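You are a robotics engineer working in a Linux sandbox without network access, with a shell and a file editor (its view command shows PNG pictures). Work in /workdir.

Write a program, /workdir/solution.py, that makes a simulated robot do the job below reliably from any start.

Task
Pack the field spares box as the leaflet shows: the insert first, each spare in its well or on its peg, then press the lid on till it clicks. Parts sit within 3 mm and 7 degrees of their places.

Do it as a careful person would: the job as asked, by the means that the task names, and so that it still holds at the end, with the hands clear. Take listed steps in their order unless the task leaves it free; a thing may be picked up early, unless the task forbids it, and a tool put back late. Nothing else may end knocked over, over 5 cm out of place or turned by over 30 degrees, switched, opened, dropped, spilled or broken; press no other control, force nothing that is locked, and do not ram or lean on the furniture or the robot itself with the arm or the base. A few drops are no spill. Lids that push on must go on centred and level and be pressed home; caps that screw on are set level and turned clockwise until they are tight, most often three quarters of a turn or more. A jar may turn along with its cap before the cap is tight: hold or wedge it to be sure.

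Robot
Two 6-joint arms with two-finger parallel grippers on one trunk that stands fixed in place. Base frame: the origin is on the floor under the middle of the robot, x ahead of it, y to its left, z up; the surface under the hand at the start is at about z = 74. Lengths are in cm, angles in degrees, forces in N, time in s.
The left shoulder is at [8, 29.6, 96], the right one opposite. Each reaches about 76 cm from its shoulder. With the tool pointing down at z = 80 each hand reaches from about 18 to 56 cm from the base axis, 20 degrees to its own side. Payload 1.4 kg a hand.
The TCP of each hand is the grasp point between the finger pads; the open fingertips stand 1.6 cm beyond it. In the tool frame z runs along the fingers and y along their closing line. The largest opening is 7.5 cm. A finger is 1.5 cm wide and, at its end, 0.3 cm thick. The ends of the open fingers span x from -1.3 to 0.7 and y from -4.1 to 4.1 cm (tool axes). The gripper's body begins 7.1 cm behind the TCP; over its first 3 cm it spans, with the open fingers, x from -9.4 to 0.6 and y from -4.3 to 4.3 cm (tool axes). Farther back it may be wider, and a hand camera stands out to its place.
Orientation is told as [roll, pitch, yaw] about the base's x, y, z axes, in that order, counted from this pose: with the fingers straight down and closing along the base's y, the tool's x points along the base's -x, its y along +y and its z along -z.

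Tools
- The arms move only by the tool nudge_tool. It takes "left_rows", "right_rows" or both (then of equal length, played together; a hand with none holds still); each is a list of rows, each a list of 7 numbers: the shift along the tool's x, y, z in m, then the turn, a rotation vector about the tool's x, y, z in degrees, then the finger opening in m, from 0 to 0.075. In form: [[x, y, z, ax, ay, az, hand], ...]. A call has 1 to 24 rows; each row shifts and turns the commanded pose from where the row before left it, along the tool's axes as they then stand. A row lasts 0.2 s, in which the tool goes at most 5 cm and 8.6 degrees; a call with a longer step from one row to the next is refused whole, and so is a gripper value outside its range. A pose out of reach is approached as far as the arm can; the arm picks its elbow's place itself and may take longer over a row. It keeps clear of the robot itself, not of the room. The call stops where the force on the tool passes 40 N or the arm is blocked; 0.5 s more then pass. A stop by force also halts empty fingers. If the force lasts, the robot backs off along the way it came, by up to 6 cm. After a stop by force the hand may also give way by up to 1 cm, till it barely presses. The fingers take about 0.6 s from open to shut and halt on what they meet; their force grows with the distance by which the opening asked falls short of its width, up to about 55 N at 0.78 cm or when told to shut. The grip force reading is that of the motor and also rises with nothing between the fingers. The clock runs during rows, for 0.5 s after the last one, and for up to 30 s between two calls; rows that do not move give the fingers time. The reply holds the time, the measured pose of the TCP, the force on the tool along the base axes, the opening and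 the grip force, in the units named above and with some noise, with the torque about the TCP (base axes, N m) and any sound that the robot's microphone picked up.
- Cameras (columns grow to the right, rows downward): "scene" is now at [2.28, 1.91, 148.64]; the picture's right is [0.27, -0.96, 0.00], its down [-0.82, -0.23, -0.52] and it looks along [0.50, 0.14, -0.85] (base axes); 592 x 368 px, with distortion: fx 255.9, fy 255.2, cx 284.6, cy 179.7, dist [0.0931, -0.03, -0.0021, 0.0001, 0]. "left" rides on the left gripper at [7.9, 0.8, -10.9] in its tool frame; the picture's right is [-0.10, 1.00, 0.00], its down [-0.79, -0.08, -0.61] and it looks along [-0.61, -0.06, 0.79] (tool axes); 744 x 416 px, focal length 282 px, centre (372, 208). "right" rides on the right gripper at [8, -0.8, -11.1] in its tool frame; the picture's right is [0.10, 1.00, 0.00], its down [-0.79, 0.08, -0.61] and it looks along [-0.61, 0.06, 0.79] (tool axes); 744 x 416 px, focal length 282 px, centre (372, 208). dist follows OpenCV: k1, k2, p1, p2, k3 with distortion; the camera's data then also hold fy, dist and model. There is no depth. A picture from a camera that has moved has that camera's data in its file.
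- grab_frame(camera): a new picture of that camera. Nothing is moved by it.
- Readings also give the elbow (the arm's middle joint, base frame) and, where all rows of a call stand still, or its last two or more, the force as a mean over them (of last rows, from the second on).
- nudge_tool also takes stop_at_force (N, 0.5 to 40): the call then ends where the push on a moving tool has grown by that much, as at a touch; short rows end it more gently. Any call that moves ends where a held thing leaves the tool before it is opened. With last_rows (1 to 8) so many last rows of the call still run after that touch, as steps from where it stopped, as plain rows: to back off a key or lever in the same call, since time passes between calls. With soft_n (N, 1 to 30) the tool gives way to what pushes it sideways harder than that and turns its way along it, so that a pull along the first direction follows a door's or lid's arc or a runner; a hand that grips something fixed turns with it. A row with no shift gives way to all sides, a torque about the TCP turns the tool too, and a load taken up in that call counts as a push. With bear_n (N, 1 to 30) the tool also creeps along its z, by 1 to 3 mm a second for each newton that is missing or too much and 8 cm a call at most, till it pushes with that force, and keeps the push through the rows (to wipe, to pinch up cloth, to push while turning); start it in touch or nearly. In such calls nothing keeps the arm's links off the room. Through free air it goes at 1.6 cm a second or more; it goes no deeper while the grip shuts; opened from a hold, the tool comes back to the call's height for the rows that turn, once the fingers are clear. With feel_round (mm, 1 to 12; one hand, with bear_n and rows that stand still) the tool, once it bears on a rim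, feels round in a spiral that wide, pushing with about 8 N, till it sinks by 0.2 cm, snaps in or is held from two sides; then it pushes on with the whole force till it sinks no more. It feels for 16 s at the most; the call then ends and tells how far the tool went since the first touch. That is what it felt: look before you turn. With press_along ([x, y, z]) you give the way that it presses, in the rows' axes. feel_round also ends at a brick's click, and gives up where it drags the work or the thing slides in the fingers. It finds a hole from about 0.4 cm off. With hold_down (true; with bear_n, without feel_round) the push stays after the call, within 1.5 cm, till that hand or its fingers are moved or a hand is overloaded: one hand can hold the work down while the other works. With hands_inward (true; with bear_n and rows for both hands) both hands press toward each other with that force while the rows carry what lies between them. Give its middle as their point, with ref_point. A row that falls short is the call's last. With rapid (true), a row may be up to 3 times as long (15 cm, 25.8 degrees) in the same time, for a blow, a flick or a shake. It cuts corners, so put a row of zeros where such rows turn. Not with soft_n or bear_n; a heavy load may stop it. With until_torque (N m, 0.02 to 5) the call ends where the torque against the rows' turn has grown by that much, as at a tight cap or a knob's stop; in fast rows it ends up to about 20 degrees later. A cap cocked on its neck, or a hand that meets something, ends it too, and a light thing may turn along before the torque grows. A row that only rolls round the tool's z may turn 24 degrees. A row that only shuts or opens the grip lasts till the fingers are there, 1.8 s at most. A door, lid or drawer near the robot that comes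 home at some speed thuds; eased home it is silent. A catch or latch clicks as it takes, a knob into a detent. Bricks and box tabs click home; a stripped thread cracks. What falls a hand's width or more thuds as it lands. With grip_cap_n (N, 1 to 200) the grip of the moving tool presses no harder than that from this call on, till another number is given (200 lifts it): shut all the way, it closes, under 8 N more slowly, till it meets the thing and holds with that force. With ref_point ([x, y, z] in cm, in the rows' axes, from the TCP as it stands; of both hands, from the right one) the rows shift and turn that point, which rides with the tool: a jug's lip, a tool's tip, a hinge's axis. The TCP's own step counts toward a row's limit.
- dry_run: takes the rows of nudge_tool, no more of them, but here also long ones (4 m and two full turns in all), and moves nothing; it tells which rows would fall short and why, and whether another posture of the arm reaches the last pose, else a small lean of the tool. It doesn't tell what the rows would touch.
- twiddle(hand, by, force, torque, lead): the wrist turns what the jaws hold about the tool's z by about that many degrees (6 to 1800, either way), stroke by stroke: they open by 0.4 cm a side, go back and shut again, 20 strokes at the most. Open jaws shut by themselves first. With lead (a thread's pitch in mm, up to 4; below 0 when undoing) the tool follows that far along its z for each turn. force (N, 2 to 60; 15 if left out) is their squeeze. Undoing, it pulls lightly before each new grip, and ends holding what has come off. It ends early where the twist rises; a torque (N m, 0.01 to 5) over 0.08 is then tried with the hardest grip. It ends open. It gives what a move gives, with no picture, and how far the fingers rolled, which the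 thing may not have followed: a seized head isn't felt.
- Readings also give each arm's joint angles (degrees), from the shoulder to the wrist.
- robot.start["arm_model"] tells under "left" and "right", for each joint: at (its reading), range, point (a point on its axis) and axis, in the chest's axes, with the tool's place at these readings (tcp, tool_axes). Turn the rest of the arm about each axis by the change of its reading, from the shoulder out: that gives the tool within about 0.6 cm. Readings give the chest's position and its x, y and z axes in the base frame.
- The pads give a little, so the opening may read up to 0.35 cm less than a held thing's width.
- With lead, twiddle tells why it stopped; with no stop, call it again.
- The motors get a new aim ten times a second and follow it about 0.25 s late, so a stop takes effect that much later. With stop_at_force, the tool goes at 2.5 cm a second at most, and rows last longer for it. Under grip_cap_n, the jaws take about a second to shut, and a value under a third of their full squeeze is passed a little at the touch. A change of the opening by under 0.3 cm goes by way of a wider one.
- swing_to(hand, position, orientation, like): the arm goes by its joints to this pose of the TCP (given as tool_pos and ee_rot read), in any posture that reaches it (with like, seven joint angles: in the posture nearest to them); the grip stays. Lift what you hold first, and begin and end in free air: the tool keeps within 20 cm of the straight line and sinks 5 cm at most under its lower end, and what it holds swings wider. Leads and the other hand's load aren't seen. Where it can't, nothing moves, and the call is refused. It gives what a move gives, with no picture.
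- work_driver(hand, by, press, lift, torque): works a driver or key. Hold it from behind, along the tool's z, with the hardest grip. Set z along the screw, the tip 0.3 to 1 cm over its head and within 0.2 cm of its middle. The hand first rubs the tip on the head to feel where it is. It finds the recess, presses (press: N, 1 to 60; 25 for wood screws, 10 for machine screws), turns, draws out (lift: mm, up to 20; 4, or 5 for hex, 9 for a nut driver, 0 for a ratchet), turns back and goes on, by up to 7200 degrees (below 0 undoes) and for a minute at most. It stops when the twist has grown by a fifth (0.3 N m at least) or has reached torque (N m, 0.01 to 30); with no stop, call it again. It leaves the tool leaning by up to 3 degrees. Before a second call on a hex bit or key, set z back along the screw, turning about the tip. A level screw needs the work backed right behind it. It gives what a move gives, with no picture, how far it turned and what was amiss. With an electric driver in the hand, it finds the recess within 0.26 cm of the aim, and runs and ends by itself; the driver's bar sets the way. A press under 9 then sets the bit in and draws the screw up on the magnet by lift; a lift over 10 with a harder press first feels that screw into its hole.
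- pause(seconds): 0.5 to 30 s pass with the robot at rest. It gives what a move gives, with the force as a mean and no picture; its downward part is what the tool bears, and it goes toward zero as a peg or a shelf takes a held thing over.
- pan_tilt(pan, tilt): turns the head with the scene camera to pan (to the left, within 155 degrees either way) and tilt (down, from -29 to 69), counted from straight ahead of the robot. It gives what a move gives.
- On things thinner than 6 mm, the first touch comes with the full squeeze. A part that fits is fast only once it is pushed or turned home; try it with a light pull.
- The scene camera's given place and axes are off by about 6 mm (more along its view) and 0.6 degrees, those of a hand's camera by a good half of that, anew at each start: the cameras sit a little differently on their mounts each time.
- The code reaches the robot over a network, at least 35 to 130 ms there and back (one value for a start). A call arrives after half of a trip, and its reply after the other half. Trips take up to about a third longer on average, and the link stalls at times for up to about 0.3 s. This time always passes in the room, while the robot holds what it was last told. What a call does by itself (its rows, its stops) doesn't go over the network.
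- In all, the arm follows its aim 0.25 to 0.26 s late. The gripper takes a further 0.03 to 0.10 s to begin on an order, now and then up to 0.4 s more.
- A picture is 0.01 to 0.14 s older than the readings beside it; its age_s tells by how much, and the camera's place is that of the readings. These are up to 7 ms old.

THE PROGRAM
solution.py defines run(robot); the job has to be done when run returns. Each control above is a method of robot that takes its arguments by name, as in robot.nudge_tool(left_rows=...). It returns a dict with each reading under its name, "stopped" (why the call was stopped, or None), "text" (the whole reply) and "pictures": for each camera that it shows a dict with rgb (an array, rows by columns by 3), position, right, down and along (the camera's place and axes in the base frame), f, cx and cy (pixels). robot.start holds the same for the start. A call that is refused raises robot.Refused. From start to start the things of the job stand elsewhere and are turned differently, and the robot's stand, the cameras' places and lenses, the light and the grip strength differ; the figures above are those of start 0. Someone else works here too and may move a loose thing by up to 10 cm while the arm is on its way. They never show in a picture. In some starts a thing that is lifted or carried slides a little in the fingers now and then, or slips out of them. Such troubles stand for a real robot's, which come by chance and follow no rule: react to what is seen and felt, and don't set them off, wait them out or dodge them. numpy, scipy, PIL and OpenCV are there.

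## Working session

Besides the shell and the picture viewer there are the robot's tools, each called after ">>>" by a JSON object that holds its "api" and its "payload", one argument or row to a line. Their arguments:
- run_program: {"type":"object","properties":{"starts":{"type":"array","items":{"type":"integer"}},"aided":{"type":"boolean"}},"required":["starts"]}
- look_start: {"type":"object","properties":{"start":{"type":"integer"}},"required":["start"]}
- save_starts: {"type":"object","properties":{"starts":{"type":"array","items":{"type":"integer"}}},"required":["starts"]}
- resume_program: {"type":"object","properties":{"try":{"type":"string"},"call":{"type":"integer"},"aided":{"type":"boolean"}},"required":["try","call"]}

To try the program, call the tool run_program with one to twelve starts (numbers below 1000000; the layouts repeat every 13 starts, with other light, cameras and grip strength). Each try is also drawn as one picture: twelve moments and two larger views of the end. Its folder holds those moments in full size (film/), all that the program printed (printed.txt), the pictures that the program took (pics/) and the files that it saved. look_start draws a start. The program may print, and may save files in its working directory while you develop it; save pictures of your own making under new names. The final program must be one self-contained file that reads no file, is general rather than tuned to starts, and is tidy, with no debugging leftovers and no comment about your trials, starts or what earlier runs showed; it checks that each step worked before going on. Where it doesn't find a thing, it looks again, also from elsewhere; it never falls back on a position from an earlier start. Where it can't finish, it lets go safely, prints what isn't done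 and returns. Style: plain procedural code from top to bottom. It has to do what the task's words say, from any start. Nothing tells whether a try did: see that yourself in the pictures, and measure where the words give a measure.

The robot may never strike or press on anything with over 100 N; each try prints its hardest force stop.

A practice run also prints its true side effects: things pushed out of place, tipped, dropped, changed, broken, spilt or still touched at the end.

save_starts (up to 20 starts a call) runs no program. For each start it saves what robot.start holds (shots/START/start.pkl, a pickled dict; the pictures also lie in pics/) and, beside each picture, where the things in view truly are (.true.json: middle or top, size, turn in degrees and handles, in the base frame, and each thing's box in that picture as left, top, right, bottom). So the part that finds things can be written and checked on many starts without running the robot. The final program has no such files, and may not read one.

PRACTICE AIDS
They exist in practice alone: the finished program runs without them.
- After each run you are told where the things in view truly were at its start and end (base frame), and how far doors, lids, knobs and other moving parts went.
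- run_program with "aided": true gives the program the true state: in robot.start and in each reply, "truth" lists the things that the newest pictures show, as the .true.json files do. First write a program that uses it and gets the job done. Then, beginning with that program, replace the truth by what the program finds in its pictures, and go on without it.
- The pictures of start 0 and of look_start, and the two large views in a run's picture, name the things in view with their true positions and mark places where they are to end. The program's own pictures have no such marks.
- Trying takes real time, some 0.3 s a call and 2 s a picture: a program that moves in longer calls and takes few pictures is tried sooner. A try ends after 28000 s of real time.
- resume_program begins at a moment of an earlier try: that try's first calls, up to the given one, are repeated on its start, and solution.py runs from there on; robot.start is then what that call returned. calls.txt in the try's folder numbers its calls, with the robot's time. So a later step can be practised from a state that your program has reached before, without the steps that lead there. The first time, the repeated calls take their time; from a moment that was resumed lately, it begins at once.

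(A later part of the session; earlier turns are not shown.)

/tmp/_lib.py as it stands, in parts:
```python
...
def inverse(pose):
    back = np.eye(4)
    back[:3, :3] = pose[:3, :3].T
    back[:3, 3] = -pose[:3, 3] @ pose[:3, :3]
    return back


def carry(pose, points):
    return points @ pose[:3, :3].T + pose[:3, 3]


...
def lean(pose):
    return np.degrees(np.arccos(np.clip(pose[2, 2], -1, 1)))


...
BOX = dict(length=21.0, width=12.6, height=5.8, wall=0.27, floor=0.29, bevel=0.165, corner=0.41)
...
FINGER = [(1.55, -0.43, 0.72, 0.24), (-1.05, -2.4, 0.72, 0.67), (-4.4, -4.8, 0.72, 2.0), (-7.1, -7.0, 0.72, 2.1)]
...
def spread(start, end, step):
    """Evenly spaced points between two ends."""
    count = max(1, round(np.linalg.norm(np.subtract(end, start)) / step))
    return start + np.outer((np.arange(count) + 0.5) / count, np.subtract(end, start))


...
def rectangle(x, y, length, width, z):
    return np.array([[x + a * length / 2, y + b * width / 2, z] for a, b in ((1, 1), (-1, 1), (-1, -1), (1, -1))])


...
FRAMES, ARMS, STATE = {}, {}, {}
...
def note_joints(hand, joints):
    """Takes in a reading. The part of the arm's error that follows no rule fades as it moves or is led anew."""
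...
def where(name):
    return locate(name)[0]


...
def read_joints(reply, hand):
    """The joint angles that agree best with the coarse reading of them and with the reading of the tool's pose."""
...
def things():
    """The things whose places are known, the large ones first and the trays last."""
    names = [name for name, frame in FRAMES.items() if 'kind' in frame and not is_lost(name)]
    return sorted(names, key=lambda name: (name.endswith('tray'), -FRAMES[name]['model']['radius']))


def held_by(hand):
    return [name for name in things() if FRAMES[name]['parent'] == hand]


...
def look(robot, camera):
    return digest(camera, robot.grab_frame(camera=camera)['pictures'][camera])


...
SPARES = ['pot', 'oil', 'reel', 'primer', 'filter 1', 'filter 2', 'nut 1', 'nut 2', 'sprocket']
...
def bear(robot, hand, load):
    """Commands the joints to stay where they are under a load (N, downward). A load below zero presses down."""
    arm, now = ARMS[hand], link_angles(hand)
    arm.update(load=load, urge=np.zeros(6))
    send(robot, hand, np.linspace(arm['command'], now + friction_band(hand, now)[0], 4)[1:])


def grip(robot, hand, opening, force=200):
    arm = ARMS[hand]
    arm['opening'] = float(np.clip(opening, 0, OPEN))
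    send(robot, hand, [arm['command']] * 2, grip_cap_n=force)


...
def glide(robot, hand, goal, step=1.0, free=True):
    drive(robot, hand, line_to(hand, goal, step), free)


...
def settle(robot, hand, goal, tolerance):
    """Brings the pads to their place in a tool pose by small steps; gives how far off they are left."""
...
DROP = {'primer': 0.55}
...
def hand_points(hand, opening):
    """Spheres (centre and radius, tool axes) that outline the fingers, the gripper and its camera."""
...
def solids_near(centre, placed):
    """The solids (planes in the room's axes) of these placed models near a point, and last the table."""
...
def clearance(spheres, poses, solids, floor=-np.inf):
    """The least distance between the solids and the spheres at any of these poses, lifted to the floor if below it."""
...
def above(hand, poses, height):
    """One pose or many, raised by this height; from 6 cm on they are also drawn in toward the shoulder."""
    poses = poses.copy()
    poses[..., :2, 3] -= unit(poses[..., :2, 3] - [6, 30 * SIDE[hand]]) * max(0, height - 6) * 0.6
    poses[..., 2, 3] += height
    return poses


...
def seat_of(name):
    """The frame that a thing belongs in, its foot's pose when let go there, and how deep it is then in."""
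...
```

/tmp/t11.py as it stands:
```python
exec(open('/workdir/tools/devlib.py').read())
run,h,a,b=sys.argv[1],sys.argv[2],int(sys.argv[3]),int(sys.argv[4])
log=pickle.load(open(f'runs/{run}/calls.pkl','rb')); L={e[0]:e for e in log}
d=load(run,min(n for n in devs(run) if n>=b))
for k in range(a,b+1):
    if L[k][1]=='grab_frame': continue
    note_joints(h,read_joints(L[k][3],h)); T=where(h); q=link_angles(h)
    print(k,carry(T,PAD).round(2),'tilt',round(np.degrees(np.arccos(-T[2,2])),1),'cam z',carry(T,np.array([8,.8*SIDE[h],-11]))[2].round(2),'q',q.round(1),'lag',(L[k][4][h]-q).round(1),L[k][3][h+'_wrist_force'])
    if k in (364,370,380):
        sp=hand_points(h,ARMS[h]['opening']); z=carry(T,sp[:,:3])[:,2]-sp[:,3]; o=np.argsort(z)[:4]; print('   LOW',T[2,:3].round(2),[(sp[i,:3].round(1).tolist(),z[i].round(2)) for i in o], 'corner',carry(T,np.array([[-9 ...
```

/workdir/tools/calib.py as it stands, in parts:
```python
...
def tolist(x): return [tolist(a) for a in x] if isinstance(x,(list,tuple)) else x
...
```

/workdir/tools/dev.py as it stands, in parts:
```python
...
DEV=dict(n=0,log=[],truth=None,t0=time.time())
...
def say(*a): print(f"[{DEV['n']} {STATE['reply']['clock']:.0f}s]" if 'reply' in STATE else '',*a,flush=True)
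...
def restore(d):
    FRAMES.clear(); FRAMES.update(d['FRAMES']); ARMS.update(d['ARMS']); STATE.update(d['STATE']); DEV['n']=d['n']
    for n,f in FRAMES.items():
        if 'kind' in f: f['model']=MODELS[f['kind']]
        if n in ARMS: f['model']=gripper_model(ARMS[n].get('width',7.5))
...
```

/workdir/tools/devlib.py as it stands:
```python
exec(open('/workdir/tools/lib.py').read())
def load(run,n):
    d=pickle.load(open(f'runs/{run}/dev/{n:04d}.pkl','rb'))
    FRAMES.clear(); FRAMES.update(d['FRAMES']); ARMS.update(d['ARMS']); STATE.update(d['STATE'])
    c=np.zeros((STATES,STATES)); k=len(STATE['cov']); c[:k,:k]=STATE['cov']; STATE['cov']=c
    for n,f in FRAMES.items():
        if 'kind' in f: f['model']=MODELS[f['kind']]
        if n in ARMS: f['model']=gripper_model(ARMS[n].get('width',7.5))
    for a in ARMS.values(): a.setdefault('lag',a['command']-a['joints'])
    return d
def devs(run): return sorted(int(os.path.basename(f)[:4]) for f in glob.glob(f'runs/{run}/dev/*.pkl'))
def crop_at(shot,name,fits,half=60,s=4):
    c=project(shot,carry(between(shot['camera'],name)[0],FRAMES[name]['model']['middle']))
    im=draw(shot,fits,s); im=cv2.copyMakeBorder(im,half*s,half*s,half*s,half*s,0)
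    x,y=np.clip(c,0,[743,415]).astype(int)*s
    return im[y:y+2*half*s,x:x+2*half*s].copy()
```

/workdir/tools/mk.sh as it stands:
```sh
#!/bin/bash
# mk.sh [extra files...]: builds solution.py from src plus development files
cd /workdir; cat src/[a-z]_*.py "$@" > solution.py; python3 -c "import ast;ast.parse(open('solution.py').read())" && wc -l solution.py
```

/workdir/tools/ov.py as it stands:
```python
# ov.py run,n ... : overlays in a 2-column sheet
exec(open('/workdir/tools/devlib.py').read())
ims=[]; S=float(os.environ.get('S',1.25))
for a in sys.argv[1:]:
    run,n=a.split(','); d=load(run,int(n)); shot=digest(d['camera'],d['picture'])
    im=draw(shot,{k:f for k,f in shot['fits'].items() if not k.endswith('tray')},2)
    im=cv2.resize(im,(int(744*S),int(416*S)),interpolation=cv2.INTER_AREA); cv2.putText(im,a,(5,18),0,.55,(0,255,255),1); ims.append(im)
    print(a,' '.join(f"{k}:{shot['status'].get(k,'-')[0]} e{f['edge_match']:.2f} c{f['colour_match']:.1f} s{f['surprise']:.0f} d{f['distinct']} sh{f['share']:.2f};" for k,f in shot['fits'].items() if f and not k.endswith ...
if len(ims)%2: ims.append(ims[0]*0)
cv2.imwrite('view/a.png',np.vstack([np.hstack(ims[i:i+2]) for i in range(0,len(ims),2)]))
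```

```bash
cd /workdir; cat > ex28.py <<'E'
def tl():
    T={t['name']:t for t in DEV['truth']}; return [(k[:6],T[k]['centre'],T[k]['foot_top_z'],T[k]['tilt']) for k in('spares box lid','field spares box') if k in T]
def main(robot):
    restore(pickle.load(open('/workdir/runs/027_start15/cp_994_done.pkl','rb'))); STATE['reply']=dict(STATE['reply']); look(robot,'left')
    plan=STATE['plan']; hand='left'; ARMS[hand]['opening']=7.5
    for h in (3,0,0):
        look(robot,hand); goal=above(hand,where('lid')@plan['pick'],h); glide(robot,hand,goal); settle(robot,hand,goal,0.15)
    grip(robot,hand,0,200); say('gripped',ARMS[hand]['width'],tl())
    z0=where(hand)[2,3]
    for load in range(1,16,1):
        bear(robot,hand,load); say('pull',load,STATE['reply']['left_wrist_force'],round(where(hand)[2,3]-z0,2),tl())
        if where(hand)[2,3]-z0>1.2: break
    look(robot,hand)
    bear(robot,hand,0); glide(robot,hand,goal,0.4,free=False); say('down',tl())
    for load in range(3,30,3):
        bear(robot,hand,-load); say('push',load,STATE['reply']['left_wrist_force'],round(where(hand)[2,3]-z0,2),tl())
    bear(robot,hand,0); grip(robot,hand,7.5); say('open',tl())
E
tools/mk.sh tools/dev.py ex28.py
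```

```text
2045 solution.py
```

>>> {"api": "resume_program", "payload": {
  "try": "027_start15",
  "call": 994,
  "aided": true
}}

```text
start 15: the program crashed; ended at 1159 s after 41 calls; force stops 0; side effects: spares lid is still touched; picture: runs/028_start15/film.png
truly, at the start (base frame, cm): field spares box middle [52.3, 19.5, 76.9], turned -94.0 degrees; moulded insert middle [49.4, 44.8, 76.4], turned -86.0 degrees; starter cord reel middle [64.8, 23.1, 75.5], turned 13.0 degrees; fuel filter middle [38.3, 17.8, 75.8], turned -135.0 degrees; fuel filter middle [42.2, 18.8, 75.8], turned -38.0 degrees; mixing oil shot middle [43.7, -22.5, 76.0], turned -19.0 degrees; gear grease pot middle [39.0, -10.1, 75.6], turned -13.0 degrees; fuel primer middle [41.7, 24.8, 75.5], turned -148.0 degrees; rim sprocket middle [68.7, 9.6, 74.6], turned -173.0 degrees; long cover nut middle [55.3, -20.1, 74.8], turned 83.0 degrees; long cover nut middle [69.8, -11.8, 74.8], turned -168.0 degrees; spares box lid middle [63.3, 45.7, 75.7], turned -86.0 degrees; picking tray middle [54.5, -7.5, 74.6], turned -90.0 degrees; orange t-shirt middle [53.1, 67.4, 77.6], its own corners (two of the hem, then the upper outer ends) [[45.3, 72.0, 74.6], [62.2, 72.7, 74.7], [58.3, 68.7, 74.6], [50.5, 66.8, 74.5]], the middle of its top edge [62.0, 63.9, 75.7], 18% lying open; lid tray middle [56.4, 45.3, 74.6], turned -86.0 degrees; t-shirt basket middle [53.0, 76.2, 77.0], turned 180.0 degrees
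truly, at the end (base frame, cm): field spares box middle [52.1, 19.6, 76.9], turned -94.0 degrees; spares box lid middle [52.1, 19.6, 80.7], turned -94.0 degrees; lid tray middle [56.4, 45.3, 74.6], turned -86.0 degrees; picking tray middle [54.5, -7.5, 74.6], turned -90.0 degrees; field spares leaflet middle [83.0, 18.0, 87.3], turned -90.0 degrees
 [80.1, 84.3], 6), ('field ', [54.7, 18.8, 78.4], [74.7, 82.1], 6)]
[1024 1145s] look left lef:60/0 lid?!:14/0
[1026 1148s] down [('spares', [52.1, 19.6, 80.7], [79.3, 82.0], 0), ('field ', [52.1, 19.6, 76.9], [74.0, 79.8], 0)]
[1027 1149s] push 3 [-0.1, 0.4, 0.7] 0.02 [('spares', [52.1, 19.6, 80.7], [79.3, 82.0], 0), ('field ', [52.1, 19.6, 76.9], [74.0, 79.8], 0)]
[1028 1150s] push 6 [0.5, -0.7, 3.2] -0.0 [('spares', [52.1, 19.6, 80.7], [79.3, 82.0], 0), ('field ', [52.1, 19.6, 76.9], [74.0, 79.8], 0)]
[1029 1151s] push 9 [1.1, 1.0, 5.9] -0.03 [('spares', [52.1, 19.6, 80.7], [79.3, 82.0], 0), ('field ', [52.1, 19.6, 76.9], [74.0, 79.8], 0)]
[1030 1153s] push 12 [0.1, 0.5, 8.8] -0.03 [('spares', [52.1, 19.6, 80.7], [79.3, 82.0], 0), ('field ', [52.1, 19.6, 76.9], [74.0, 79.8], 0)]
[1031 1154s] push 15 [1.3, 0.2, 12.5] -0.09 [('spares', [52.1, 19.6, 80.7], [79.3, 82.0], 0), ('field ', [52.1, 19.6, 76.9], [74.0, 79.8], 0)]
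[1032 1155s] push 18 [0.9, -0.5, 14.5] -0.11 [('spares', [52.1, 19.6, 80.7], [79.3, 82.0], 0), ('field ', [52.1, 19.6, 76.9], [74.0, 79.8], 0)]
[1033 1156s] push 21 [1.0, 0.8, 16.7] -0.12 [('spares', [52.1, 19.6, 80.7], [79.3, 82.0], 0), ('field ', [52.1, 19.6, 76.9], [74.0, 79.8], 0)]
[1034 1156s] TEXT stopped in row 3 (left hand): the arm was blocked; the commanded pose is now the measured one ['stops so far: 1', 'stopped in row 3 (left hand): the arm was blocked; the commanded pose is now the measured one']
Traceback (most recent call last):
  File "solution.py", line 2015, in run
    try: DEV['truth']=robot.start.get('truth'); main(Spy(robot))
                                                ~~~~^^^^^^^^^^^^
  File "solution.py", line 2044, in main
    bear(robot,hand,-load); say('push',load,STATE['reply']['left_wrist_force'],round(where(hand)[2,3]-z0,2),tl())
    ~~~~^^^^^^^^^^^^^^^^^^
  File "solution.py", line 1106, in bear
    send(robot, hand, np.linspace(arm['command'], now + friction_band(hand, now)[0], 4)[1:])
    ~~~~^^^^^^^^^^^^^^^^^^^^^^^^^^^^^^^^^^^^^^^^^^^^^^^^^^^^^^^^^^^^^^^^^^^^^^^^^^^^^^^^^^^^
  File "solution.py", line 1072, in send
    raise Setback(trouble or 'it slipped out of the fingers')
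<run_path>.Setback: stopped in row 3 (left hand): the arm was blocked; the commanded pose is now the measured one
```

```bash
cd /workdir; grep -E "pull|gripped|TEXT" runs/028_start15/printed.txt | cut -c1-200
```

```text
[1009 1128s] gripped 5.93 [('spares', [52.1, 19.5, 80.7], [79.3, 82.0], 0), ('field ', [52.1, 19.5, 76.9], [74.0, 79.8], 0)]
[1010 1129s] pull 1 [0.1, 0.3, -0.1] 0.02 [('spares', [52.1, 19.5, 80.7], [79.3, 82.0], 0), ('field ', [52.1, 19.5, 76.9], [74.0, 79.8], 0)]
[1011 1130s] pull 2 [1.3, 0.0, -0.6] 0.02 [('spares', [52.1, 19.5, 80.7], [79.3, 82.0], 0), ('field ', [52.1, 19.5, 76.9], [74.0, 79.8], 0)]
[1012 1132s] pull 3 [0.9, -1.2, -0.7] 0.01 [('spares', [52.1, 19.5, 80.7], [79.3, 82.0], 0), ('field ', [52.1, 19.5, 76.9], [74.0, 79.8], 0)]
[1013 1133s] pull 4 [-0.8, 0.2, -2.3] 0.02 [('spares', [52.1, 19.5, 80.7], [79.3, 82.0], 0), ('field ', [52.1, 19.5, 76.9], [74.0, 79.8], 0)]
[1014 1134s] pull 5 [0.4, 0.2, -3.0] 0.02 [('spares', [52.1, 19.5, 80.7], [79.3, 82.0], 0), ('field ', [52.1, 19.5, 76.9], [74.0, 79.8], 0)]
[1015 1135s] pull 6 [-0.2, 0.0, -4.7] 0.03 [('spares', [52.1, 19.5, 80.7], [79.3, 82.0], 0), ('field ', [52.1, 19.5, 76.9], [74.0, 79.8], 0)]
[1016 1136s] pull 7 [-0.1, 0.5, -4.8] 0.05 [('spares', [52.1, 19.5, 80.7], [79.3, 82.0], 0), ('field ', [52.1, 19.5, 76.9], [74.0, 79.8], 0)]
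[1017 1138s] pull 8 [-0.6, 0.4, -5.8] 0.06 [('spares', [52.1, 19.5, 80.7], [79.3, 82.0], 0), ('field ', [52.1, 19.5, 76.9], [74.0, 79.8], 0)]
[1018 1139s] pull 9 [-1.3, -0.6, -5.9] 0.08 [('spares', [52.1, 19.5, 80.7], [79.4, 82.1], 0), ('field ', [52.1, 19.5, 76.9], [74.0, 79.8], 0)]
[1019 1140s] pull 10 [-0.3, -0.2, -6.7] 0.1 [('spares', [52.2, 19.5, 80.7], [79.4, 82.1], 0), ('field ', [52.1, 19.5, 77.0], [74.0, 79.9], 0)]
[1020 1141s] pull 11 [0.3, 0.3, -5.5] 0.24 [('spares', [52.4, 19.4, 80.9], [79.4, 82.3], 1), ('field ', [52.4, 19.4, 77.1], [74.1, 80.1], 1)]
[1021 1142s] pull 12 [-0.7, 0.1, -9.0] 0.46 [('spares', [52.8, 19.3, 81.1], [79.5, 82.7], 2), ('field ', [52.9, 19.3, 77.3], [74.2, 80.4], 2)]
[1022 1144s] pull 13 [0.0, 0.2, -8.1] 0.78 [('spares', [53.4, 19.2, 81.4], [79.6, 83.2], 3), ('field ', [53.6, 19.1, 77.7], [74.3, 81.0], 3)]
[1023 1145s] pull 14 [-1.3, -0.1, -8.9] 1.54 [('spares', [54.4, 18.9, 82.2], [80.1, 84.3], 6), ('field ', [54.7, 18.8, 78.4], [74.7, 82.1], 6)]
[1034 1156s] TEXT stopped in row 3 (left hand): the arm was blocked; the commanded pose is now the measured one ['stops so far: 1', 'stopped in row 3 (left hand): the arm was blocked; the commanded po
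```

```bash
cd /workdir; export OMP_NUM_THREADS=1 OPENBLAS_NUM_THREADS=1; cat > /tmp/t12.py <<'E'
exec(open('/workdir/tools/devlib.py').read())
import re
for run in sys.argv[1:]:
    ns=[int(m[1]) for l in open(f'runs/{run}/printed.txt') for m in [re.match(r'\[(\d+) \d+s\] press',l)] if m]
    ns=[n for n in ns if n<ns[0]+12]
    L={e[0]:e for e in pickle.load(open(f'runs/{run}/calls.pkl','rb'))}
    d=load(run,max(n for n in devs(run) if n<ns[0])); h='left' if L[ns[0]][2].get('left_rows') else 'right'; o=[]
    for k in ns:
        ARMS[h]['command']=L[k][4][h]; note_joints(h,read_joints(L[k][3],h)); T=where(h)
        p=carry(inverse(where('lid'))@T,np.array([.72,0,1.55]))-[0,0,2.7]
        o.append(f"{L[k][3][h+'_wrist_force'][2]:.0f}N:({p[0]*10:.0f},{p[1]*10:.0f},{p[2]*10:.1f})t{np.degrees(np.arccos(-T[2,2])):.0f}")
    x=(inverse(where('lid'))@T)[:2,0]
    print(run,h,'toolx in lid',x.round(1),*o)
E
python3 /tmp/t12.py 027_start15 027_start16 027_start18 027_start19 026_start20 026_start24 024_start1 024_start9 021_start0 021_start4
```

```text
027_start15 left toolx in lid [0.1 1. ] 7N:(1,1,0.4)t16 8N:(0,1,0.7)t16 10N:(0,1,0.7)t16 14N:(-0,2,0.8)t16 16N:(-0,2,0.9)t16 18N:(-1,2,1.0)t16 21N:(-1,3,-0.2)t16 25N:(-0,4,-0.8)t16 27N:(1,5,-3.4)t15 30N:(1,6,-5.3)t15
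027_start16 left toolx in lid [-0.6  0.8] 4N:(-2,-1,0.5)t10 7N:(-2,-1,0.4)t10 9N:(-2,-1,0.4)t10 10N:(-2,-1,0.2)t10 14N:(-1,-1,0.2)t10 18N:(-2,-0,-0.1)t10 19N:(-2,-1,-1.3)t10 23N:(-3,-1,-1.7)t10
027_start18 left toolx in lid [-0.6  0.8] 6N:(-1,1,0.7)t10 5N:(-2,0,0.8)t10 9N:(-2,0,0.6)t10 10N:(-2,0,0.6)t10 12N:(-2,0,0.3)t10 16N:(-2,1,0.1)t10 21N:(-2,0,-1.1)t10 22N:(-3,1,-1.8)t10
027_start19 left toolx in lid [-0.9  0.2] 6N:(-4,2,0.2)t21 7N:(-5,2,-0.0)t21 9N:(-5,2,-0.4)t21 12N:(-6,4,-0.7)t21 16N:(-7,3,-1.2)t21 17N:(-7,5,-2.5)t21 20N:(-9,3,-4.0)t21
026_start20 left toolx in lid [0.9 0.2] 7N:(-1,-0,-0.1)t16 7N:(-1,-0,-0.4)t16 10N:(-1,-0,-0.3)t16 14N:(-2,1,-0.4)t16 17N:(-1,-1,-1.0)t16 19N:(-1,0,-2.5)t16 20N:(0,1,-3.6)t16
026_start24 left toolx in lid [0.6 0.8] 5N:(2,2,0.5)t10 7N:(3,1,0.5)t10 9N:(2,2,0.5)t10 12N:(2,2,0.6)t10 14N:(2,2,0.5)t10 18N:(2,3,0.5)t10 20N:(3,2,-0.6)t10 23N:(2,3,-0.6)t10
024_start1 left toolx in lid [-0.9  0.2] 4N:(-0,-1,0.7)t19 5N:(-0,-2,0.4)t19 8N:(0,-2,0.5)t19 12N:(0,-1,0.2)t19 14N:(-1,-1,0.2)t19 17N:(-0,-1,0.1)t19 21N:(-1,-0,-1.0)t19 23N:(-1,1,-1.7)t19
024_start9 left toolx in lid [-0.9  0.4] 5N:(-4,1,0.9)t9 6N:(-4,1,0.9)t9 10N:(-4,1,0.8)t9 12N:(-4,1,0.2)t9 16N:(-4,1,0.1)t9 17N:(-5,0,-0.0)t9 20N:(-4,1,-1.1)t9 24N:(-5,1,-1.7)t9
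021_start0 left toolx in lid [0.2 1. ] 5N:(-1,3,0.3)t13 7N:(-1,3,0.6)t13 8N:(-1,3,0.4)t13 13N:(-1,3,0.4)t13 15N:(-0,3,0.1)t13 18N:(-1,3,-0.3)t13 20N:(-1,3,-1.3)t13 23N:(-0,4,-2.9)t13
021_start4 left toolx in lid [-0.9  0.3] 5N:(-2,1,0.3)t10 6N:(-2,1,0.3)t10 8N:(-1,2,0.1)t10 10N:(-1,2,-0.1)t10 14N:(-2,1,0.1)t10 17N:(-2,1,-0.0)t10 20N:(-2,1,-1.4)t10 22N:(-2,1,-1.6)t10
```

```bash
cd /workdir; awk '/^\[777 /{f=1} /^\[905 /{f=0} f' runs/027_start18/printed.txt | grep -v -E "inched|CHECK" | cut -c1-200 | head -48
```

```text
[777 934s] look left lef:80/0 spr:109/1
[777 934s] rests [ 4.8  -1.91  0.12  0.01 -0.01  0.19] true [38.5, 0.1] z74.0 yaw-44.0 tilt0 | est [38.32 -0.41 74.01] yaw-29.8 tilt0.0
[777 934s] ===== sprocket left 8 0 cost 3.4 open 5.5 [38.32 -0.41 74.01] -> insert [38.56 13.12 75.88]
[780 939s] look left lef:80/0 box:105/0 ins:109/3 spr:109/5
[782 942s] look left lef:80/0 spr:99/4
[785 944s] look left lef:90/0 spr:99/23
[788 947s] grasp [-0.15 -0.16  0.43 -0.12 -0.51 -0.73] true [38.5, 0.1] z74.0 yaw-44.0 tilt0 | est [38.27 -0.43 74.01] yaw-31.3 tilt0.0
[789 949s] gripped 3.18 3.3 23.3
[793 954s] look left spr:98/1
[793 954s] lifted [-1.14  0.32 -0.19  0.24  0.29 -0.68] true [38.0, 0.6] z83.5 yaw-44.0 tilt2 | est [37.79  0.1  83.63] yaw-31.2 tilt2.0
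[796 958s] look left box:99/1 ins:89/7 ree:85/5 pot:89/1 oil:69/1 spr:95/1 nut:99/4
[798 960s] look left box:89/3 ins:99/1 ree:95/3 pot:99/2 oil:69/1 spr:96/0 nut:99/4 nut:89/2
[800 962s] look left box:89/4 ins:99/10 ree:86/6 pot:89/2 oil:79/0 spr:78/0 nut:99/1 nut:99/5
[805 967s] look left box:99/13 ins:89/10 ree:86/4 pot:89/2 oil:79/0 spr:78/0 nut:99/5 nut:89/9
[805 967s] lined miss 0.08 [ 2.45 -1.38  5.32  0.05  0.36 -0.61] lag [-0.31  0.13 -0.59 -0.27 -0.32 -0.48] 
[813 974s] dipped miss 2.26 [-0.66  1.35 -5.87  0.72  1.6  -0.56] lag [-0.17  1.48 -0.58  0.13 -0.32 -0.4 ] F [-2.2, 0.8, 0.7] 
[817 976s] look left box:88/1 ins:99/5 ree:95/4 pot:89/0 oil:79/1 fil:76/4 spr:86/0 nut:99/3 nut:99/1
[817 976s] pushed  [-0.52  0.36  5.34  0.71  1.48 -0.58] lag [ 0.08  2.8   1.06 -2.68  0.2   0.1 ] F [-1.4, 1.3, 8.5] true [38.7, 13.7] z76.4 yaw-58.0 tilt2 | est [38.6  13.11 76.41] yaw-46.3 tilt1.6
[819 979s] look left box:89/9 ins:99/1 ree:95/1 pot:99/1 oil:79/0 spr:88/0 nut:99/2 nut:99/1
[827 985s] look left box:89/4 ins:99/1 ree:95/1 pot:99/1 oil:89/0 spr:77/0 nut:109/1 nut:99/2
[827 985s] lined miss 0.45 [ 2.77 -1.89  5.91 -0.13  0.12 -0.65] lag [ 0.48  0.16 -0.39 -0.01  0.52 -0.54] 
[835 992s] dipped miss 2.33 [-1.17 -0.47 -5.25  0.55  1.42 -0.74] lag [ 0.37  1.53 -0.41  0.4   0.57 -0.55] F [-0.9, 1.3, 0.8] 
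[839 995s] look left box:88/2 ins:99/2 ree:95/1 pot:89/1 oil:79/1 fil:76/4 spr:86/0 nut:89/2 nut:99/1
[839 995s] pushed  [-0.58  0.32  4.94  0.63  1.18 -0.72] lag [ 0.2   2.93  0.81 -2.38  0.14  0.22] F [-1.3, 0.3, 10.0] true [38.7, 13.7] z76.4 yaw-59.0 tilt1 | est [38.58 13.07 76.37] yaw-47.4 tilt1.3
[841 998s] look left box:99/5 ins:89/6 ree:95/3 pot:99/0 oil:79/0 spr:89/0 nut:99/3 nut:99/2
[849 1004s] look left box:99/9 ins:99/2 ree:95/1 pot:99/0 oil:79/0 spr:77/0 nut:99/5 nut:99/1
[849 1004s] lined miss 0.56 [ 1.74 -1.45  4.84  0.31  0.25 -0.75] lag [-0.21 -0.83  0.04 -0.33  0.52 -0.46] 
[856 1010s] dipped miss 1.46 [-0.44  0.21 -3.51  0.78  1.22 -0.75] lag [-0.23  1.76 -0.09  0.04  0.56 -0.46] F [-0.3, -0.2, 1.1] 
[859 1012s] look left box:98/6 ins:99/3 ree:95/1 pot:99/0 oil:79/0 fil:66/1 spr:76/0 nut:99/3 nut:99/1
[859 1012s] pushed  [-0.42  0.49  4.22  0.54  0.75 -0.78] lag [ 0.14  2.88  0.33 -1.85  0.23  0.17] F [-1.9, 0.6, 7.7] true [38.7, 13.7] z76.3 yaw-59.0 tilt1 | est [38.59 13.1  76.31] yaw-48.2 tilt0.9
[861 1015s] look left box:99/4 ins:99/0 ree:95/4 pot:99/0 oil:79/0 spr:79/0 nut:99/3 nut:99/1
[865 1018s] look left box:99/5 ins:99/1 ree:85/2 pot:99/1 oil:79/0 spr:78/0 nut:99/2 nut:99/0
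[865 1018s] lined miss 0.87 [ 3.22 -0.72  6.23  0.12 -0.08 -0.61] lag [-0.18 -0.89 -0.5  -0.35  0.53 -0.44] 
[869 1021s] look left box:99/3 ins:99/1 ree:95/2 pot:89/0 oil:89/0 spr:77/0 nut:99/2 nut:99/1
[869 1021s] lined miss 0.83 [ 3.4  -0.87  6.39  0.11 -0.08 -0.64] lag [ 0.47 -0.9  -0.45 -0.38  0.5  -0.46] 
[875 1026s] look left box:99/3 ins:99/1 ree:95/1 pot:89/1 oil:79/0 spr:78/0 nut:109/1 nut:99/0
[875 1026s] lined miss 0.57 [ 3.64 -1.58  6.74  0.05 -0.15 -0.72] lag [ 0.47 -0.85 -0.44 -0.34  0.52 -0.46] 
[883 1033s] dipped miss 1.40 [-0.45 -0.13 -3.08  0.57  1.03 -0.84] lag [ 0.28  1.76 -0.49  0.01  0.57 -0.55] F [-1.2, 1.0, 1.0] 
[887 1036s] look left box:89/2 ins:99/3 ree:95/2 pot:99/0 oil:79/0 fil:77/2 spr:76/0 nut:99/0 nut:99/0
[887 1036s] pushed  [ 0.54  0.41  4.98  0.46  0.78 -0.81] lag [ 0.13  2.9   0.92 -2.41  0.13  0.2 ] F [-1.5, 1.0, 11.0] true [38.8, 13.7] z76.4 yaw-59.0 tilt1 | est [38.71 13.08 76.39] yaw-48.5 tilt0.
[889 1038s] look left box:99/3 ins:99/2 ree:95/2 pot:99/0 oil:79/0 spr:89/0 nut:109/2 nut:99/0
[903 1049s] look left box:99/6 ins:99/1 ree:85/1 pot:99/1 oil:89/0 spr:78/0 nut:99/2 nut:99/0
[903 1049s] lined miss 0.64 [ 1.79 -0.83  4.94  0.33  0.29 -1.  ] lag [-0.35 -0.81 -0.65 -0.33  0.55 -0.46] 
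[910 1056s] dipped miss 1.12 [-0.88  0.65 -3.95  0.7   1.05 -0.92] lag [-0.28  1.67 -0.77  0.33  0.55 -0.48] F [-0.8, 0.2, 0.3] 
[913 1058s] look left box:89/2 ins:99/6 ree:95/4 pot:89/0 oil:79/0 fil:67/2 spr:86/0 nut:99/2 nut:99/1
[913 1058s] pushed  [ 0.33 -0.3   5.48  0.29  0.58 -1.  ] lag [ 0.16  2.78  0.54 -2.29  0.22  0.11] F [-1.1, 1.1, 8.0] true [38.8, 13.6] z76.4 yaw-59.0 tilt1 | est [38.71 13.05 76.44] yaw-48.6 tilt0.6
[915 1060s] look left box:99/4 ins:99/4 ree:95/1 pot:99/0 oil:79/0 spr:88/0 nut:99/2 nut:99/1
[918 1063s] look left box:89/10 ins:89/11 ree:96/1 pot:89/2 oil:79/0 spr:77/0 nut:99/6 nut:89/10
```

```bash
cd /workdir; export OMP_NUM_THREADS=1 OPENBLAS_NUM_THREADS=1; cat > /tmp/t13.py <<'E'
exec(open('/workdir/tools/devlib.py').read())
run,n,h=sys.argv[1],int(sys.argv[2]),sys.argv[3]
d=load(run,n); T=where(h); sp=hand_points(h,ARMS[h]['width']); held=held_by(h)
print('tool',T[:3,3],'x',T[:3,0],'y',T[:3,1],'z',T[:3,2],'width',ARMS[h]['width'])
B=inverse(where('box')); print('in box',(B@T)[:3].round(2).tolist())
for name in things():
    if name in held: continue
    s=solids_near(T[:3,3],[(FRAMES[name]['model'],where(name))])[:-1]
    if len(s):
        c=[clearance(sp[i:i+1],[T],s) for i in range(len(sp))]; i=int(np.argmin(c))
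        if c[i]<1.5: print(name,round(c[i],2),sp[i].round(2),carry(B@T,sp[i,:3]))
E
python3 /tmp/t13.py 027_start18 817 left; python3 /tmp/t11.py 027_start18 left 806 818; python3 tools/ov.py 027_start18,817 027_start18,819
```

```text
tool [38.67 13.07 78.46] x [-0.5   0.86 -0.12] y [ 0.87  0.5  -0.01] z [ 0.05 -0.11 -0.99] width 3.18
in box [[0.01, 1.0, -0.01, -2.56], [0.99, -0.01, -0.13, -3.31], [-0.13, -0.01, -0.99, 4.57]]
box 0.32 [-2.54  2.34 -1.25  0.  ] [-0.24 -5.71  6.11]
insert 0.71 [ 0.72 -1.59  1.55  0.  ] [-4.16 -2.77  2.96]
pot 0.86 [ 0.72 -2.12 -0.2   0.  ] [-4.67 -2.54  4.7 ]
oil 0.55 [-0.43  1.83  1.55  0.  ] [-0.76 -3.96  3.07]
primer 0.49 [0.72 1.95 0.85 0.  ] [-0.62 -2.73  3.61]
806 [38.83 12.97 78.37] tilt 7.9 cam z 89.47 q [ 28.   32.2 105.5  33.5  83.6 -31.3] lag [-0.2  1.1 -0.6 -0.4 -0.3 -0.5] [-2.2, 0.8, -0.4]
807 [38.82 12.95 78.36] tilt 7.9 cam z 89.45 q [ 28.   32.2 105.6  33.4  83.6 -31.3] lag [-0.2  1.4 -0.6 -0.3 -0.3 -0.5] [-1.4, 0.3, 1.1]
808 [38.66 13.1  77.94] tilt 7.3 cam z 89.13 q [ 27.9  33.  105.5  33.5  83.6 -31.3] lag [-0.1  0.9 -0.6 -0.4 -0.3 -0.5] [-1.7, 0.6, 0.0]
809 [38.65 13.12 77.9 ] tilt 7.3 cam z 89.09 q [ 27.9  33.  105.6  33.4  83.6 -31.3] lag [-0.1  1.2 -0.6 -0.3 -0.3 -0.5] [-2.3, 0.6, 0.1]
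810 [38.68 13.16 77.87] tilt 7.3 cam z 89.06 q [ 27.8  33.1 105.5  33.4  83.6 -31.3] lag [-0.   1.4 -0.6 -0.3 -0.3 -0.4] [-2.9, 1.4, 0.7]
811 [38.52 13.22 77.51] tilt 6.8 cam z 88.78 q [ 27.9  33.7 105.5  33.4  83.6 -31.3] lag [-0.   1.1 -0.6 -0.3 -0.3 -0.5] [-2.3, 0.9, 0.6]
812 [38.52 13.21 77.5 ] tilt 6.8 cam z 88.77 q [ 27.9  33.7 105.5  33.4  83.6 -31.3] lag [-0.1  1.4 -0.6 -0.3 -0.3 -0.5] [-2.2, 0.7, 0.5]
813 [38.5  13.26 77.18] tilt 6.7 cam z 88.47 q [ 27.8  34.2 105.5  33.1  83.6 -31.4] lag [-0.   1.1 -0.6  0.  -0.2 -0.4] [-2.2, 0.8, 0.7]
814 [38.41 13.   76.93] tilt 6.5 cam z 88.25 q [ 28.3  34.6 105.5  32.7  83.8 -31.2] lag [-0.2  1.8  1.1 -3.   0.1 -0. ] [-1.9, 0.8, 6.0]
815 [38.43 13.05 76.91] tilt 6.6 cam z 88.22 q [ 28.2  34.7 105.5  32.7  83.7 -31.2] lag [-0.   2.1  1.  -2.9  0.2  0.1] [-1.3, 0.6, 8.5]
816 [38.44 13.06 76.9 ] tilt 6.6 cam z 88.21 q [ 28.2  34.7 105.5  32.6  83.7 -31.3] lag [-0.   2.4  1.  -2.9  0.2  0.1] [-1.4, 1.3, 8.5]
818 [38.56 13.05 78.81] tilt 6.7 cam z 90.09 q [ 28.1  32.3 104.2  36.   83.8 -31.3] lag [-0.1 -2.2 -1.   1.1  0.1 -0.3] [0.0, 0.8, -2.2]
027_start18,817 box:s e0.80 c0.8 s1 d62 sh0.21; insert:s e0.91 c0.9 s5 d110 sh0.23; reel:s e0.87 c0.5 s4 d57 sh0.62; pot:s e0.85 c0.9 s0 d58 sh0.71; oil:s e0.67 c1.0 s1 d57 sh0.73; filter 1:h e0.72 c0.8 s1 d23 sh0.32; filter 2:s e0.67 c0.6 s4 d36 sh0.48; primer:h e0.81 c0.2 s1 d16 sh0.37; sprocket:s e0.79 c0.6 s0 d61 sh0.75; nut 1:s e0.85 c1.0 s3 d56 sh0.81; nut 2:s e0.92 c1.0 s1 d61 sh0.80;
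027_start18,819 box:s e0.84 c0.9 s9 d69 sh0.26; insert:s e0.88 c0.9 s1 d107 sh0.23; reel:s e0.87 c0.5 s1 d56 sh0.62; pot:s e0.89 c0.9 s1 d55 sh0.71; oil:s e0.71 c0.9 s0 d55 sh0.73; filter 1:h e0.78 c1.0 s1 d10 sh0.16; filter 2:h e0.70 c0.8 s1 d26 sh0.37; primer:h e0.58 c0.1 s0 d10 sh0.22; sprocket:s e0.76 c0.8 s0 d60 sh0.75; nut 1:s e0.91 c1.0 s2 d48 sh0.73; nut 2:s e0.88 c1.0 s1 d55 sh0.79;
```

View /workdir/view/a.png

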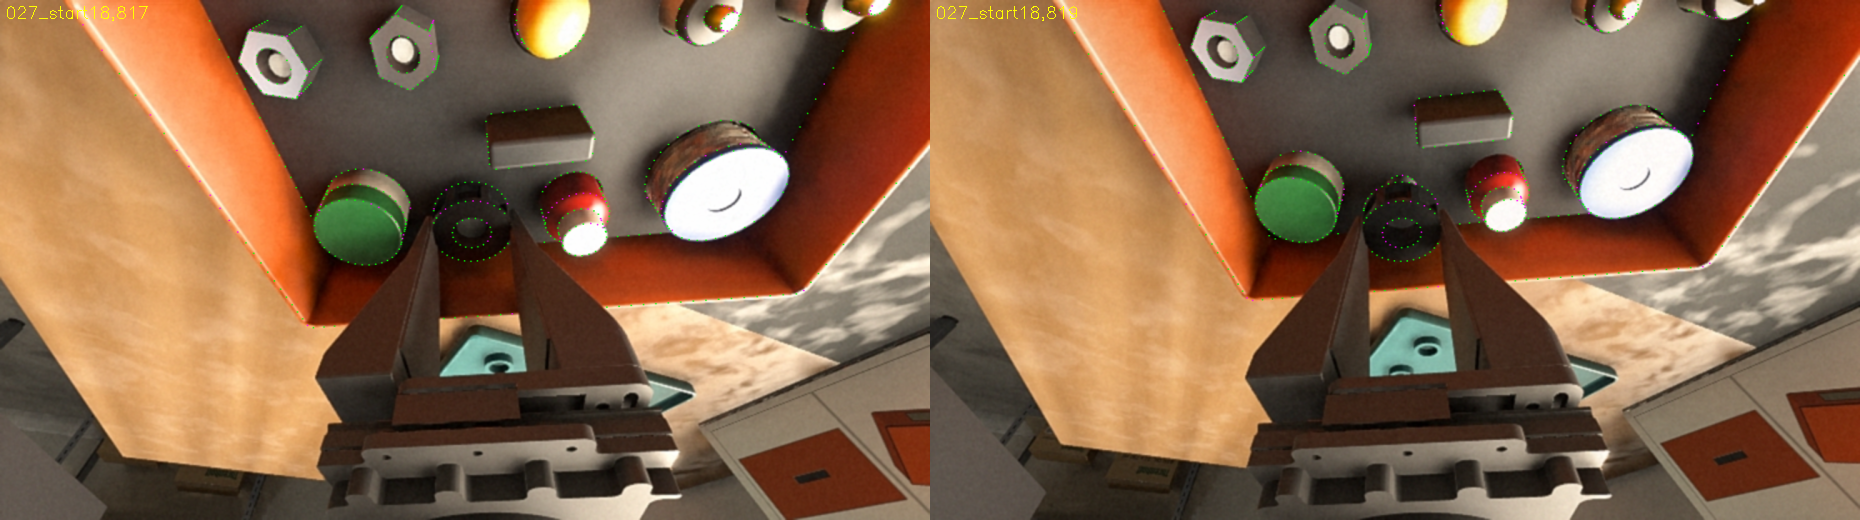

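```bash
cd /workdir; export OMP_NUM_THREADS=1 OPENBLAS_NUM_THREADS=1; cat > /tmp/t14.py <<'E'
exec(open('/workdir/tools/devlib.py').read())
import re
rows=[]
for run in sys.argv[1:]:
    name=None; last=None
    for l in open(f'runs/{run}/printed.txt'):
        m=re.match(r'\[(\d+) \d+s\] ===== (.*?) (left|right) (-?\d+) ',l)
        if m: name,h,tilt=m[2],m[3],m[4]; cnt=0
        m=re.match(r'\[(\d+) \d+s\] pushed\s+\[(.*?)\].*F \[(.*?)\]',l)
        if m and name in SPARES:
            cnt+=1
            if cnt>2: continue
            n=int(m[1]); left=float(m[2].split()[2]); d=load(run,n); T=where(h); B=inverse(where('box'))@T
            # exact distance from the fingers' rear faces to the inner rim line
            L,W=BOX['length']/2-BOX['wall'],BOX['width']/2-BOX['wall']
            rim=np.vstack([spread(a,b,0.05) for a,b in zip(rectangle(0,0,2*L,2*W,5.8),np.roll(rectangle(0,0,2*L,2*W,5.8),-1,0))])
            p=carry(inverse(B),rim); F=np.array(FINGER); back=np.interp(-p[:,2],-F[:,0],F[:,1]); th=np.interp(-p[:,2],-F[:,0],F[:,3])
            y=np.abs(p[:,1])-ARMS[h]['width']/2; ok=(y>-0.05)&(y<th+.05)&(p[:,0]<0)&(p[:,2]>-7)
            if ok.any():
                g=(back-p[:,0])[ok]; i=g.argmin()
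                rows.append((g[i],f"{run} {n} {name} t{tilt} gap_x {g[i]:.2f} at z {p[ok][i,2]:.1f} y {y[ok][i]:.2f}/{th[ok][i]:.2f} left {left:.1f} F {m[3]}"))
for g,r in sorted(rows)[:16]: print(r)
E
python3 /tmp/t14.py 027_start15 027_start16 027_start18 027_start19 026_start20 026_start24 024_start1 024_start9 021_start0 021_start4
```

```text
021_start4 794 nut 2 t16 gap_x 0.33 at z -1.2 y 0.74/0.72 left 0.6 F -1.0, 0.3, 9.5
027_start18 839 sprocket t8 gap_x 0.52 at z -0.9 y 0.65/0.65 left 4.9 F -1.3, 0.3, 10.0
027_start18 817 sprocket t8 gap_x 0.54 at z -0.9 y 0.69/0.65 left 5.3 F -1.4, 1.3, 8.5
021_start0 733 filter 1 t16 gap_x 0.60 at z -1.3 y 0.82/0.78 left -0.1 F -1.1, 0.1, 2.5
024_start1 1032 sprocket t16 gap_x 0.62 at z -1.1 y 0.71/0.68 left 0.1 F -1.2, 1.0, 5.2
026_start20 396 reel t30 gap_x 0.76 at z -0.7 y 0.64/0.61 left 0.1 F 0.5, -0.2, 3.3
021_start4 464 primer t16 gap_x 0.76 at z -1.4 y 0.84/0.80 left -1.4 F -0.4, 0.2, 2.7
027_start16 877 sprocket t16 gap_x 0.95 at z -1.1 y 0.72/0.67 left 0.0 F -0.9, 0.1, 5.4
024_start9 307 oil t24 gap_x 0.97 at z -0.8 y 0.68/0.63 left -0.0 F -1.6, 0.6, 1.8
024_start1 316 oil t24 gap_x 0.98 at z -0.9 y 0.65/0.65 left -0.1 F 0.6, -0.1, 2.7
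027_start18 1187 sprocket t16 gap_x 1.00 at z -1.0 y 0.68/0.66 left 0.1 F -0.2, 0.2, 2.2
024_start9 350 reel t30 gap_x 1.03 at z -0.6 y 0.64/0.60 left -0.2 F -2.3, 0.8, 4.8
027_start16 281 oil t30 gap_x 1.12 at z -0.3 y 0.59/0.55 left 0.3 F 0.2, 0.5, 4.0
027_start15 225 pot t36 gap_x 1.13 at z -0.1 y 0.54/0.52 left 0.2 F -2.7, 0.4, 4.1
026_start24 740 filter 1 t30 gap_x 1.13 at z -0.4 y 0.60/0.57 left -0.5 F -0.3, -0.3, 1.3
027_start18 445 filter 1 t30 gap_x 1.14 at z -0.5 y 0.58/0.58 left 0.3 F -0.9, -0.8, 2.1
```

```bash
cd /workdir; awk '/^\[22 /{f=1} /^\[169 /{f=0} f' runs/027_start15/printed.txt | grep -v -E "inched|CHECK|creep" | cut -c1-190 | sed -n '6,44p'; echo; awk '/^\[56[0-9] /{f=1} /^\[645 /{f=0} f' runs/027_start18/printed.txt | grep -v -E "inched|CHECK|creep" | cut -c1-190
```

```text
[32 85s] look left lef:80/1 box:79/1 lid:56/13 ins:89/11
[42 93s] grasp [-2.08 -0.39 -3.47 -0.12 -0.37  0.6 ] true [49.4, 44.8] z74.4 yaw-86.0 tilt0 | est [50.29 45.34 74.48] yaw-86.8 tilt0.3
[43 95s] gripped 3.36 3.35 58.3
[46 98s] look left box:99/3 ins:99/1 spr:99/4
[46 98s] lifted [ 0.17 -0.67 -3.65 -0.76 -0.19  0.5 ] true [48.7, 44.6] z82.1 yaw-86.0 tilt2 | est [49.73 44.96 82.39] yaw-86.9 tilt2.2
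[50 104s] look left lid:99/4 ins:99/0 nut:89/0
[52 107s] look left box:99/3 lid:89/3 ins:99/0 nut:79/2
[55 111s] look left box:90/4 lid:89/4 ins:99/0 nut:79/1
[58 114s] look left lid:99/12 ins:99/0 nut:79/4
[58 114s] lined miss 1.02 [ 1.2  -0.14  6.41 -0.04 -0.32  0.17] lag [ 0.29 -0.04 -1.33 -0.09  0.51 -0.25] 
[65 119s] look left box:92/11 lid:99/1 ins:99/0 nut:79/2
[65 119s] lined miss 0.92 [0.17 0.62 1.88 0.1  0.11 0.1 ] lag [-0.27 -0.1  -1.14  0.02  0.51 -0.23] 
[69 122s] look left lid:99/3 ins:99/0 nut:89/0
[69 122s] lined miss 0.31 [ 2.18 -0.3   6.17  0.08 -0.08  0.11] lag [ 0.28 -0.09 -1.08  0.09  0.47 -0.22] 
[78 130s] dipped miss 0.70 [ 0.87 -0.29  1.07  0.37  0.59  0.01] lag [ 0.2   2.66 -0.91 -0.03  0.36 -0.17] F [-4.0, 0.8, 3.1] 
[80 131s] look left lid:99/3 ins:99/0 nut:79/11
[85 135s] look left box:102/3 lid:99/2 ins:99/0 nut:89/0
[85 135s] lined miss 0.78 [ 0.17  0.17  2.44  0.29  0.19 -0.02] lag [ 0.33 -1.36 -0.32 -0.62  0.74 -0.35] 
[92 141s] dipped miss 0.75 [ 0.89 -0.11  0.62  0.37  0.18 -0.12] lag [ 0.29  2.51 -0.43 -0.3   0.65 -0.26] F [-2.4, -0.1, 2.2] 
[94 143s] look left lid:98/2 ins:99/0 nut:79/4
[97 145s] look left lid:99/3 ins:99/0 nut:79/1
[97 145s] lined miss 0.78 [ 3.05 -0.83  7.26  0.27  0.01 -0.07] lag [ 0.35 -1.29 -0.34 -0.44  0.71 -0.26] 
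[106 152s] dipped miss 1.73 [ 1.92 -0.71  1.23  0.48  0.78 -0.13] lag [ 0.3   2.53 -0.3  -0.5   0.68 -0.26] F [-1.7, 0.5, 3.9] 
[108 154s] look left lid:99/3 ins:99/0 nut:79/3
[117 161s] look left box:100/3 lid:99/4 ins:99/0 nut:89/1
[117 161s] lined miss 0.64 [ 0.01 -0.34  1.78  0.26  0.03 -0.02] lag [ 0.23 -1.49 -1.03 -0.49 -0.38 -0.24] 
[124 167s] dipped miss 1.07 [ 0.54  0.88 -0.06  0.35  0.21  0.03] lag [ 0.28  2.26 -0.82 -0.5  -0.44 -0.24] F [-4.5, 1.2, 1.9] 
[126 168s] look left box:100/3 lid:99/2 ins:99/0 nut:79/3
[147 185s] look left lid:98/3 ins:99/0 nut:79/0
[147 185s] lined miss 0.55 [ 1.05 -0.8   3.62  0.22  0.06 -0.01] lag [ 0.24 -1.16 -0.35 -0.29 -0.36 -0.31] 
[152 190s] dipped miss 1.32 [-2.23  0.18 -3.12  0.43  0.98 -0.01] lag [ 0.3   1.15 -0.25 -0.47 -0.33 -0.27] F [-0.5, 1.1, -0.5] 
[158 196s] look left box:99/7 ins:99/0 nut:70/2
[158 196s] pushed  [ 0.35 -1.32  0.3   0.3   0.37 -0.02] lag [-0.02  2.44  0.42 -0.92  0.36  0.27] F [-1.7, 0.3, 6.0] true [52.4, 19.3] z74.4 yaw-94.0 tilt0 | est [52.98 19.76 74.46] yaw-94.
[158 196s] release 1.9999999999999996

[561 685s] dipped miss 0.72 [-1.32 -0.96 -4.2  -0.74  0.24 -0.04] lag [ 0.33  1.59 -0.39 -0.4  -0.43 -0.42] F [-1.8, -2.9, 0.3] 
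[566 689s] look right box:88/1 ins:109/5 ree:91/10 oil:78/2 spr:78/3 nut:109/0
[566 689s] pushed  [-0.05  0.19  0.59 -0.16 -0.06  0.08] lag [ 0.26  2.86 -0.32 -0.76  0.19  0.44] F [-0.7, -1.4, 4.2] true [34.2, 18.7] z75.9 yaw-14.0 tilt1 | est [34.   18.24 75.99] yaw45.
[566 689s] release 0.7
[583 705s] look right rig:60/0 box:99/5 ins:99/6 ree:96/3 pot:96/2 oil:89/0 pri:82/0 spr:84/0 nut:99/2
[583 705s] rests [ 0.36  0.09  0.58 -0.09  0.1  -0.44] true [34.2, 18.8] z75.9 yaw-14.0 tilt0 | est [34.08 18.27 75.99] yaw45.3 tilt0.1
[583 705s] ===== nut 2 right 51 0 cost 7.0 open 4.0 [ 68.59 -18.5   74.01] -> None [33.  0. 74.]
[586 712s] look right rig:70/0 spr:99/1 nut:99/1
[589 716s] look right rig:70/0 spr:79/1 nut:80/1
[593 719s] look right rig:70/0 nut:70/2
[595 721s] grasp [ 0.74 -0.3   0.36  0.07 -0.07  0.12] true [68.8, -17.8] z74.0 yaw-168.0 tilt0 | est [ 68.59 -18.5   74.01] yaw12.3 tilt0.0
[596 723s] gripped 1.57 1.8 22.5
[600 728s] look right spr:99/2 nut:80/2
[600 728s] lifted [-0.26 -0.01  1.   -0.44 -0.34 -0.28] true [68.4, -17.8] z83.3 yaw-168.0 tilt2 | est [ 68.11 -18.56  83.38] yaw11.9 tilt1.2
[603 734s] look right box:89/3 fil:44/1 spr:87/1 nut:90/3 nut:80/0
[617 748s] release 1.9999999999999998
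[626 757s] look right rig:70/0 box:99/6 fil:54/1 spr:88/1 nut:80/0
[626 757s] rests [-0.15  3.78  0.    0.   -0.   -0.29] true [33.1, 0.4] z74.0 yaw-103.0 tilt0 | est [32.63  0.08 74.  ] yaw74.7 tilt0.0
[626 757s] ===== nut 1 left 8 0 cost 10.0 open 4.0 [34.08 18.26 75.97] -> insert [34.05 18.23 75.94]
[632 774s] look left lef:70/0 box:89/3 ins:89/5 ree:97/8 pot:97/0 oil:79/0 fil:88/9 fil:98/6 spr:85/1 nut:69/4
[634 777s] look left lef:70/0 box:89/6 ins:89/6 ree:87/10 pot:98/1 oil:68/0 fil:79/7 fil:89/0 spr:88/8
[637 779s] look left lef:60/0 box:99/2 ins:99/4 ree:87/8 pot:98/3 spr:88/0
[637 779s] grasp [ 0.   -0.05  0.85 -0.18  0.21  0.35] true [34.2, 18.8] z75.9 yaw-14.0 tilt0 | est [34.07 18.06 75.97] yaw46.7 tilt11.6
[638 782s] gripped 1.61 1.8 23.6
[641 785s] look left box:99/2 ins:89/5 ree:97/12 oil:79/0 fil:86/0 fil:87/1 spr:95/1 nut:97/2
[641 785s] lifted [ 0.71  1.38  0.99  9.11 -4.72 -0.32] true [34.2, 18.7] z83.7 yaw-14.0 tilt5 | est [34.14 18.16 83.89] yaw46.1 tilt4.7
```

```bash
cd /workdir; export OMP_NUM_THREADS=1 OPENBLAS_NUM_THREADS=1; cat > /tmp/t15.py <<'E'
exec(open('/workdir/tools/devlib.py').read())
# false alarms: history of lean/height of seated spares
for run in sys.argv[1:]:
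    worst={}; prev={}
    for n in devs(run):
        d=pickle.load(open(f'runs/{run}/dev/{n:04d}.pkl','rb'))
        for name in SPARES:
            f=d['FRAMES'].get(name)
            if f and f['parent']=='insert':
                l=lean(f['pose']); z=f['pose'][2,3]+DROP.get(name,0)-seat_of(name)[1][2,3]
                if name in prev and (abs(l-prev[name][0])>2 or abs(z-prev[name][1])>0.1): print(run,'jump at',prev[name][2],name,f"lean {prev[name][0]:.1f}->{l:.1f} z {prev[name][1]:.2f}->{z:.2f}")
                prev[name]=(l,z,n)
            else: prev.pop(name,None)
E
python3 /tmp/t15.py 027_start15 027_start16 027_start18 027_start19 026_start20 026_start24
```

```text
027_start15 jump at 421 oil lean 0.5->0.2 z -0.01->-0.12
027_start15 jump at 675 oil lean 0.2->2.1 z -0.06->0.11
027_start16 jump at 271 pot lean 0.3->0.7 z 0.03->-0.08
027_start16 jump at 877 primer lean 0.9->2.0 z 0.01->-0.10
027_start18 jump at 603 nut 1 lean 0.1->12.9 z 0.06->0.03
027_start18 jump at 632 nut 1 lean 13.8->11.6 z 0.03->0.07
027_start19 jump at 368 reel lean 0.2->0.6 z -0.02->0.31
027_start19 jump at 395 reel lean 0.6->0.7 z 0.31->-0.04
026_start24 jump at 826 filter 1 lean 0.3->0.9 z 0.03->-0.08
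026_start24 jump at 980 oil lean 0.6->0.8 z -0.00->-0.11
026_start24 jump at 1029 filter 1 lean 0.6->0.5 z -0.04->0.06
026_start24 jump at 1050 filter 1 lean 0.4->0.4 z 0.07->-0.06
026_start24 jump at 1258 oil lean 0.7->0.8 z -0.05->0.11
```

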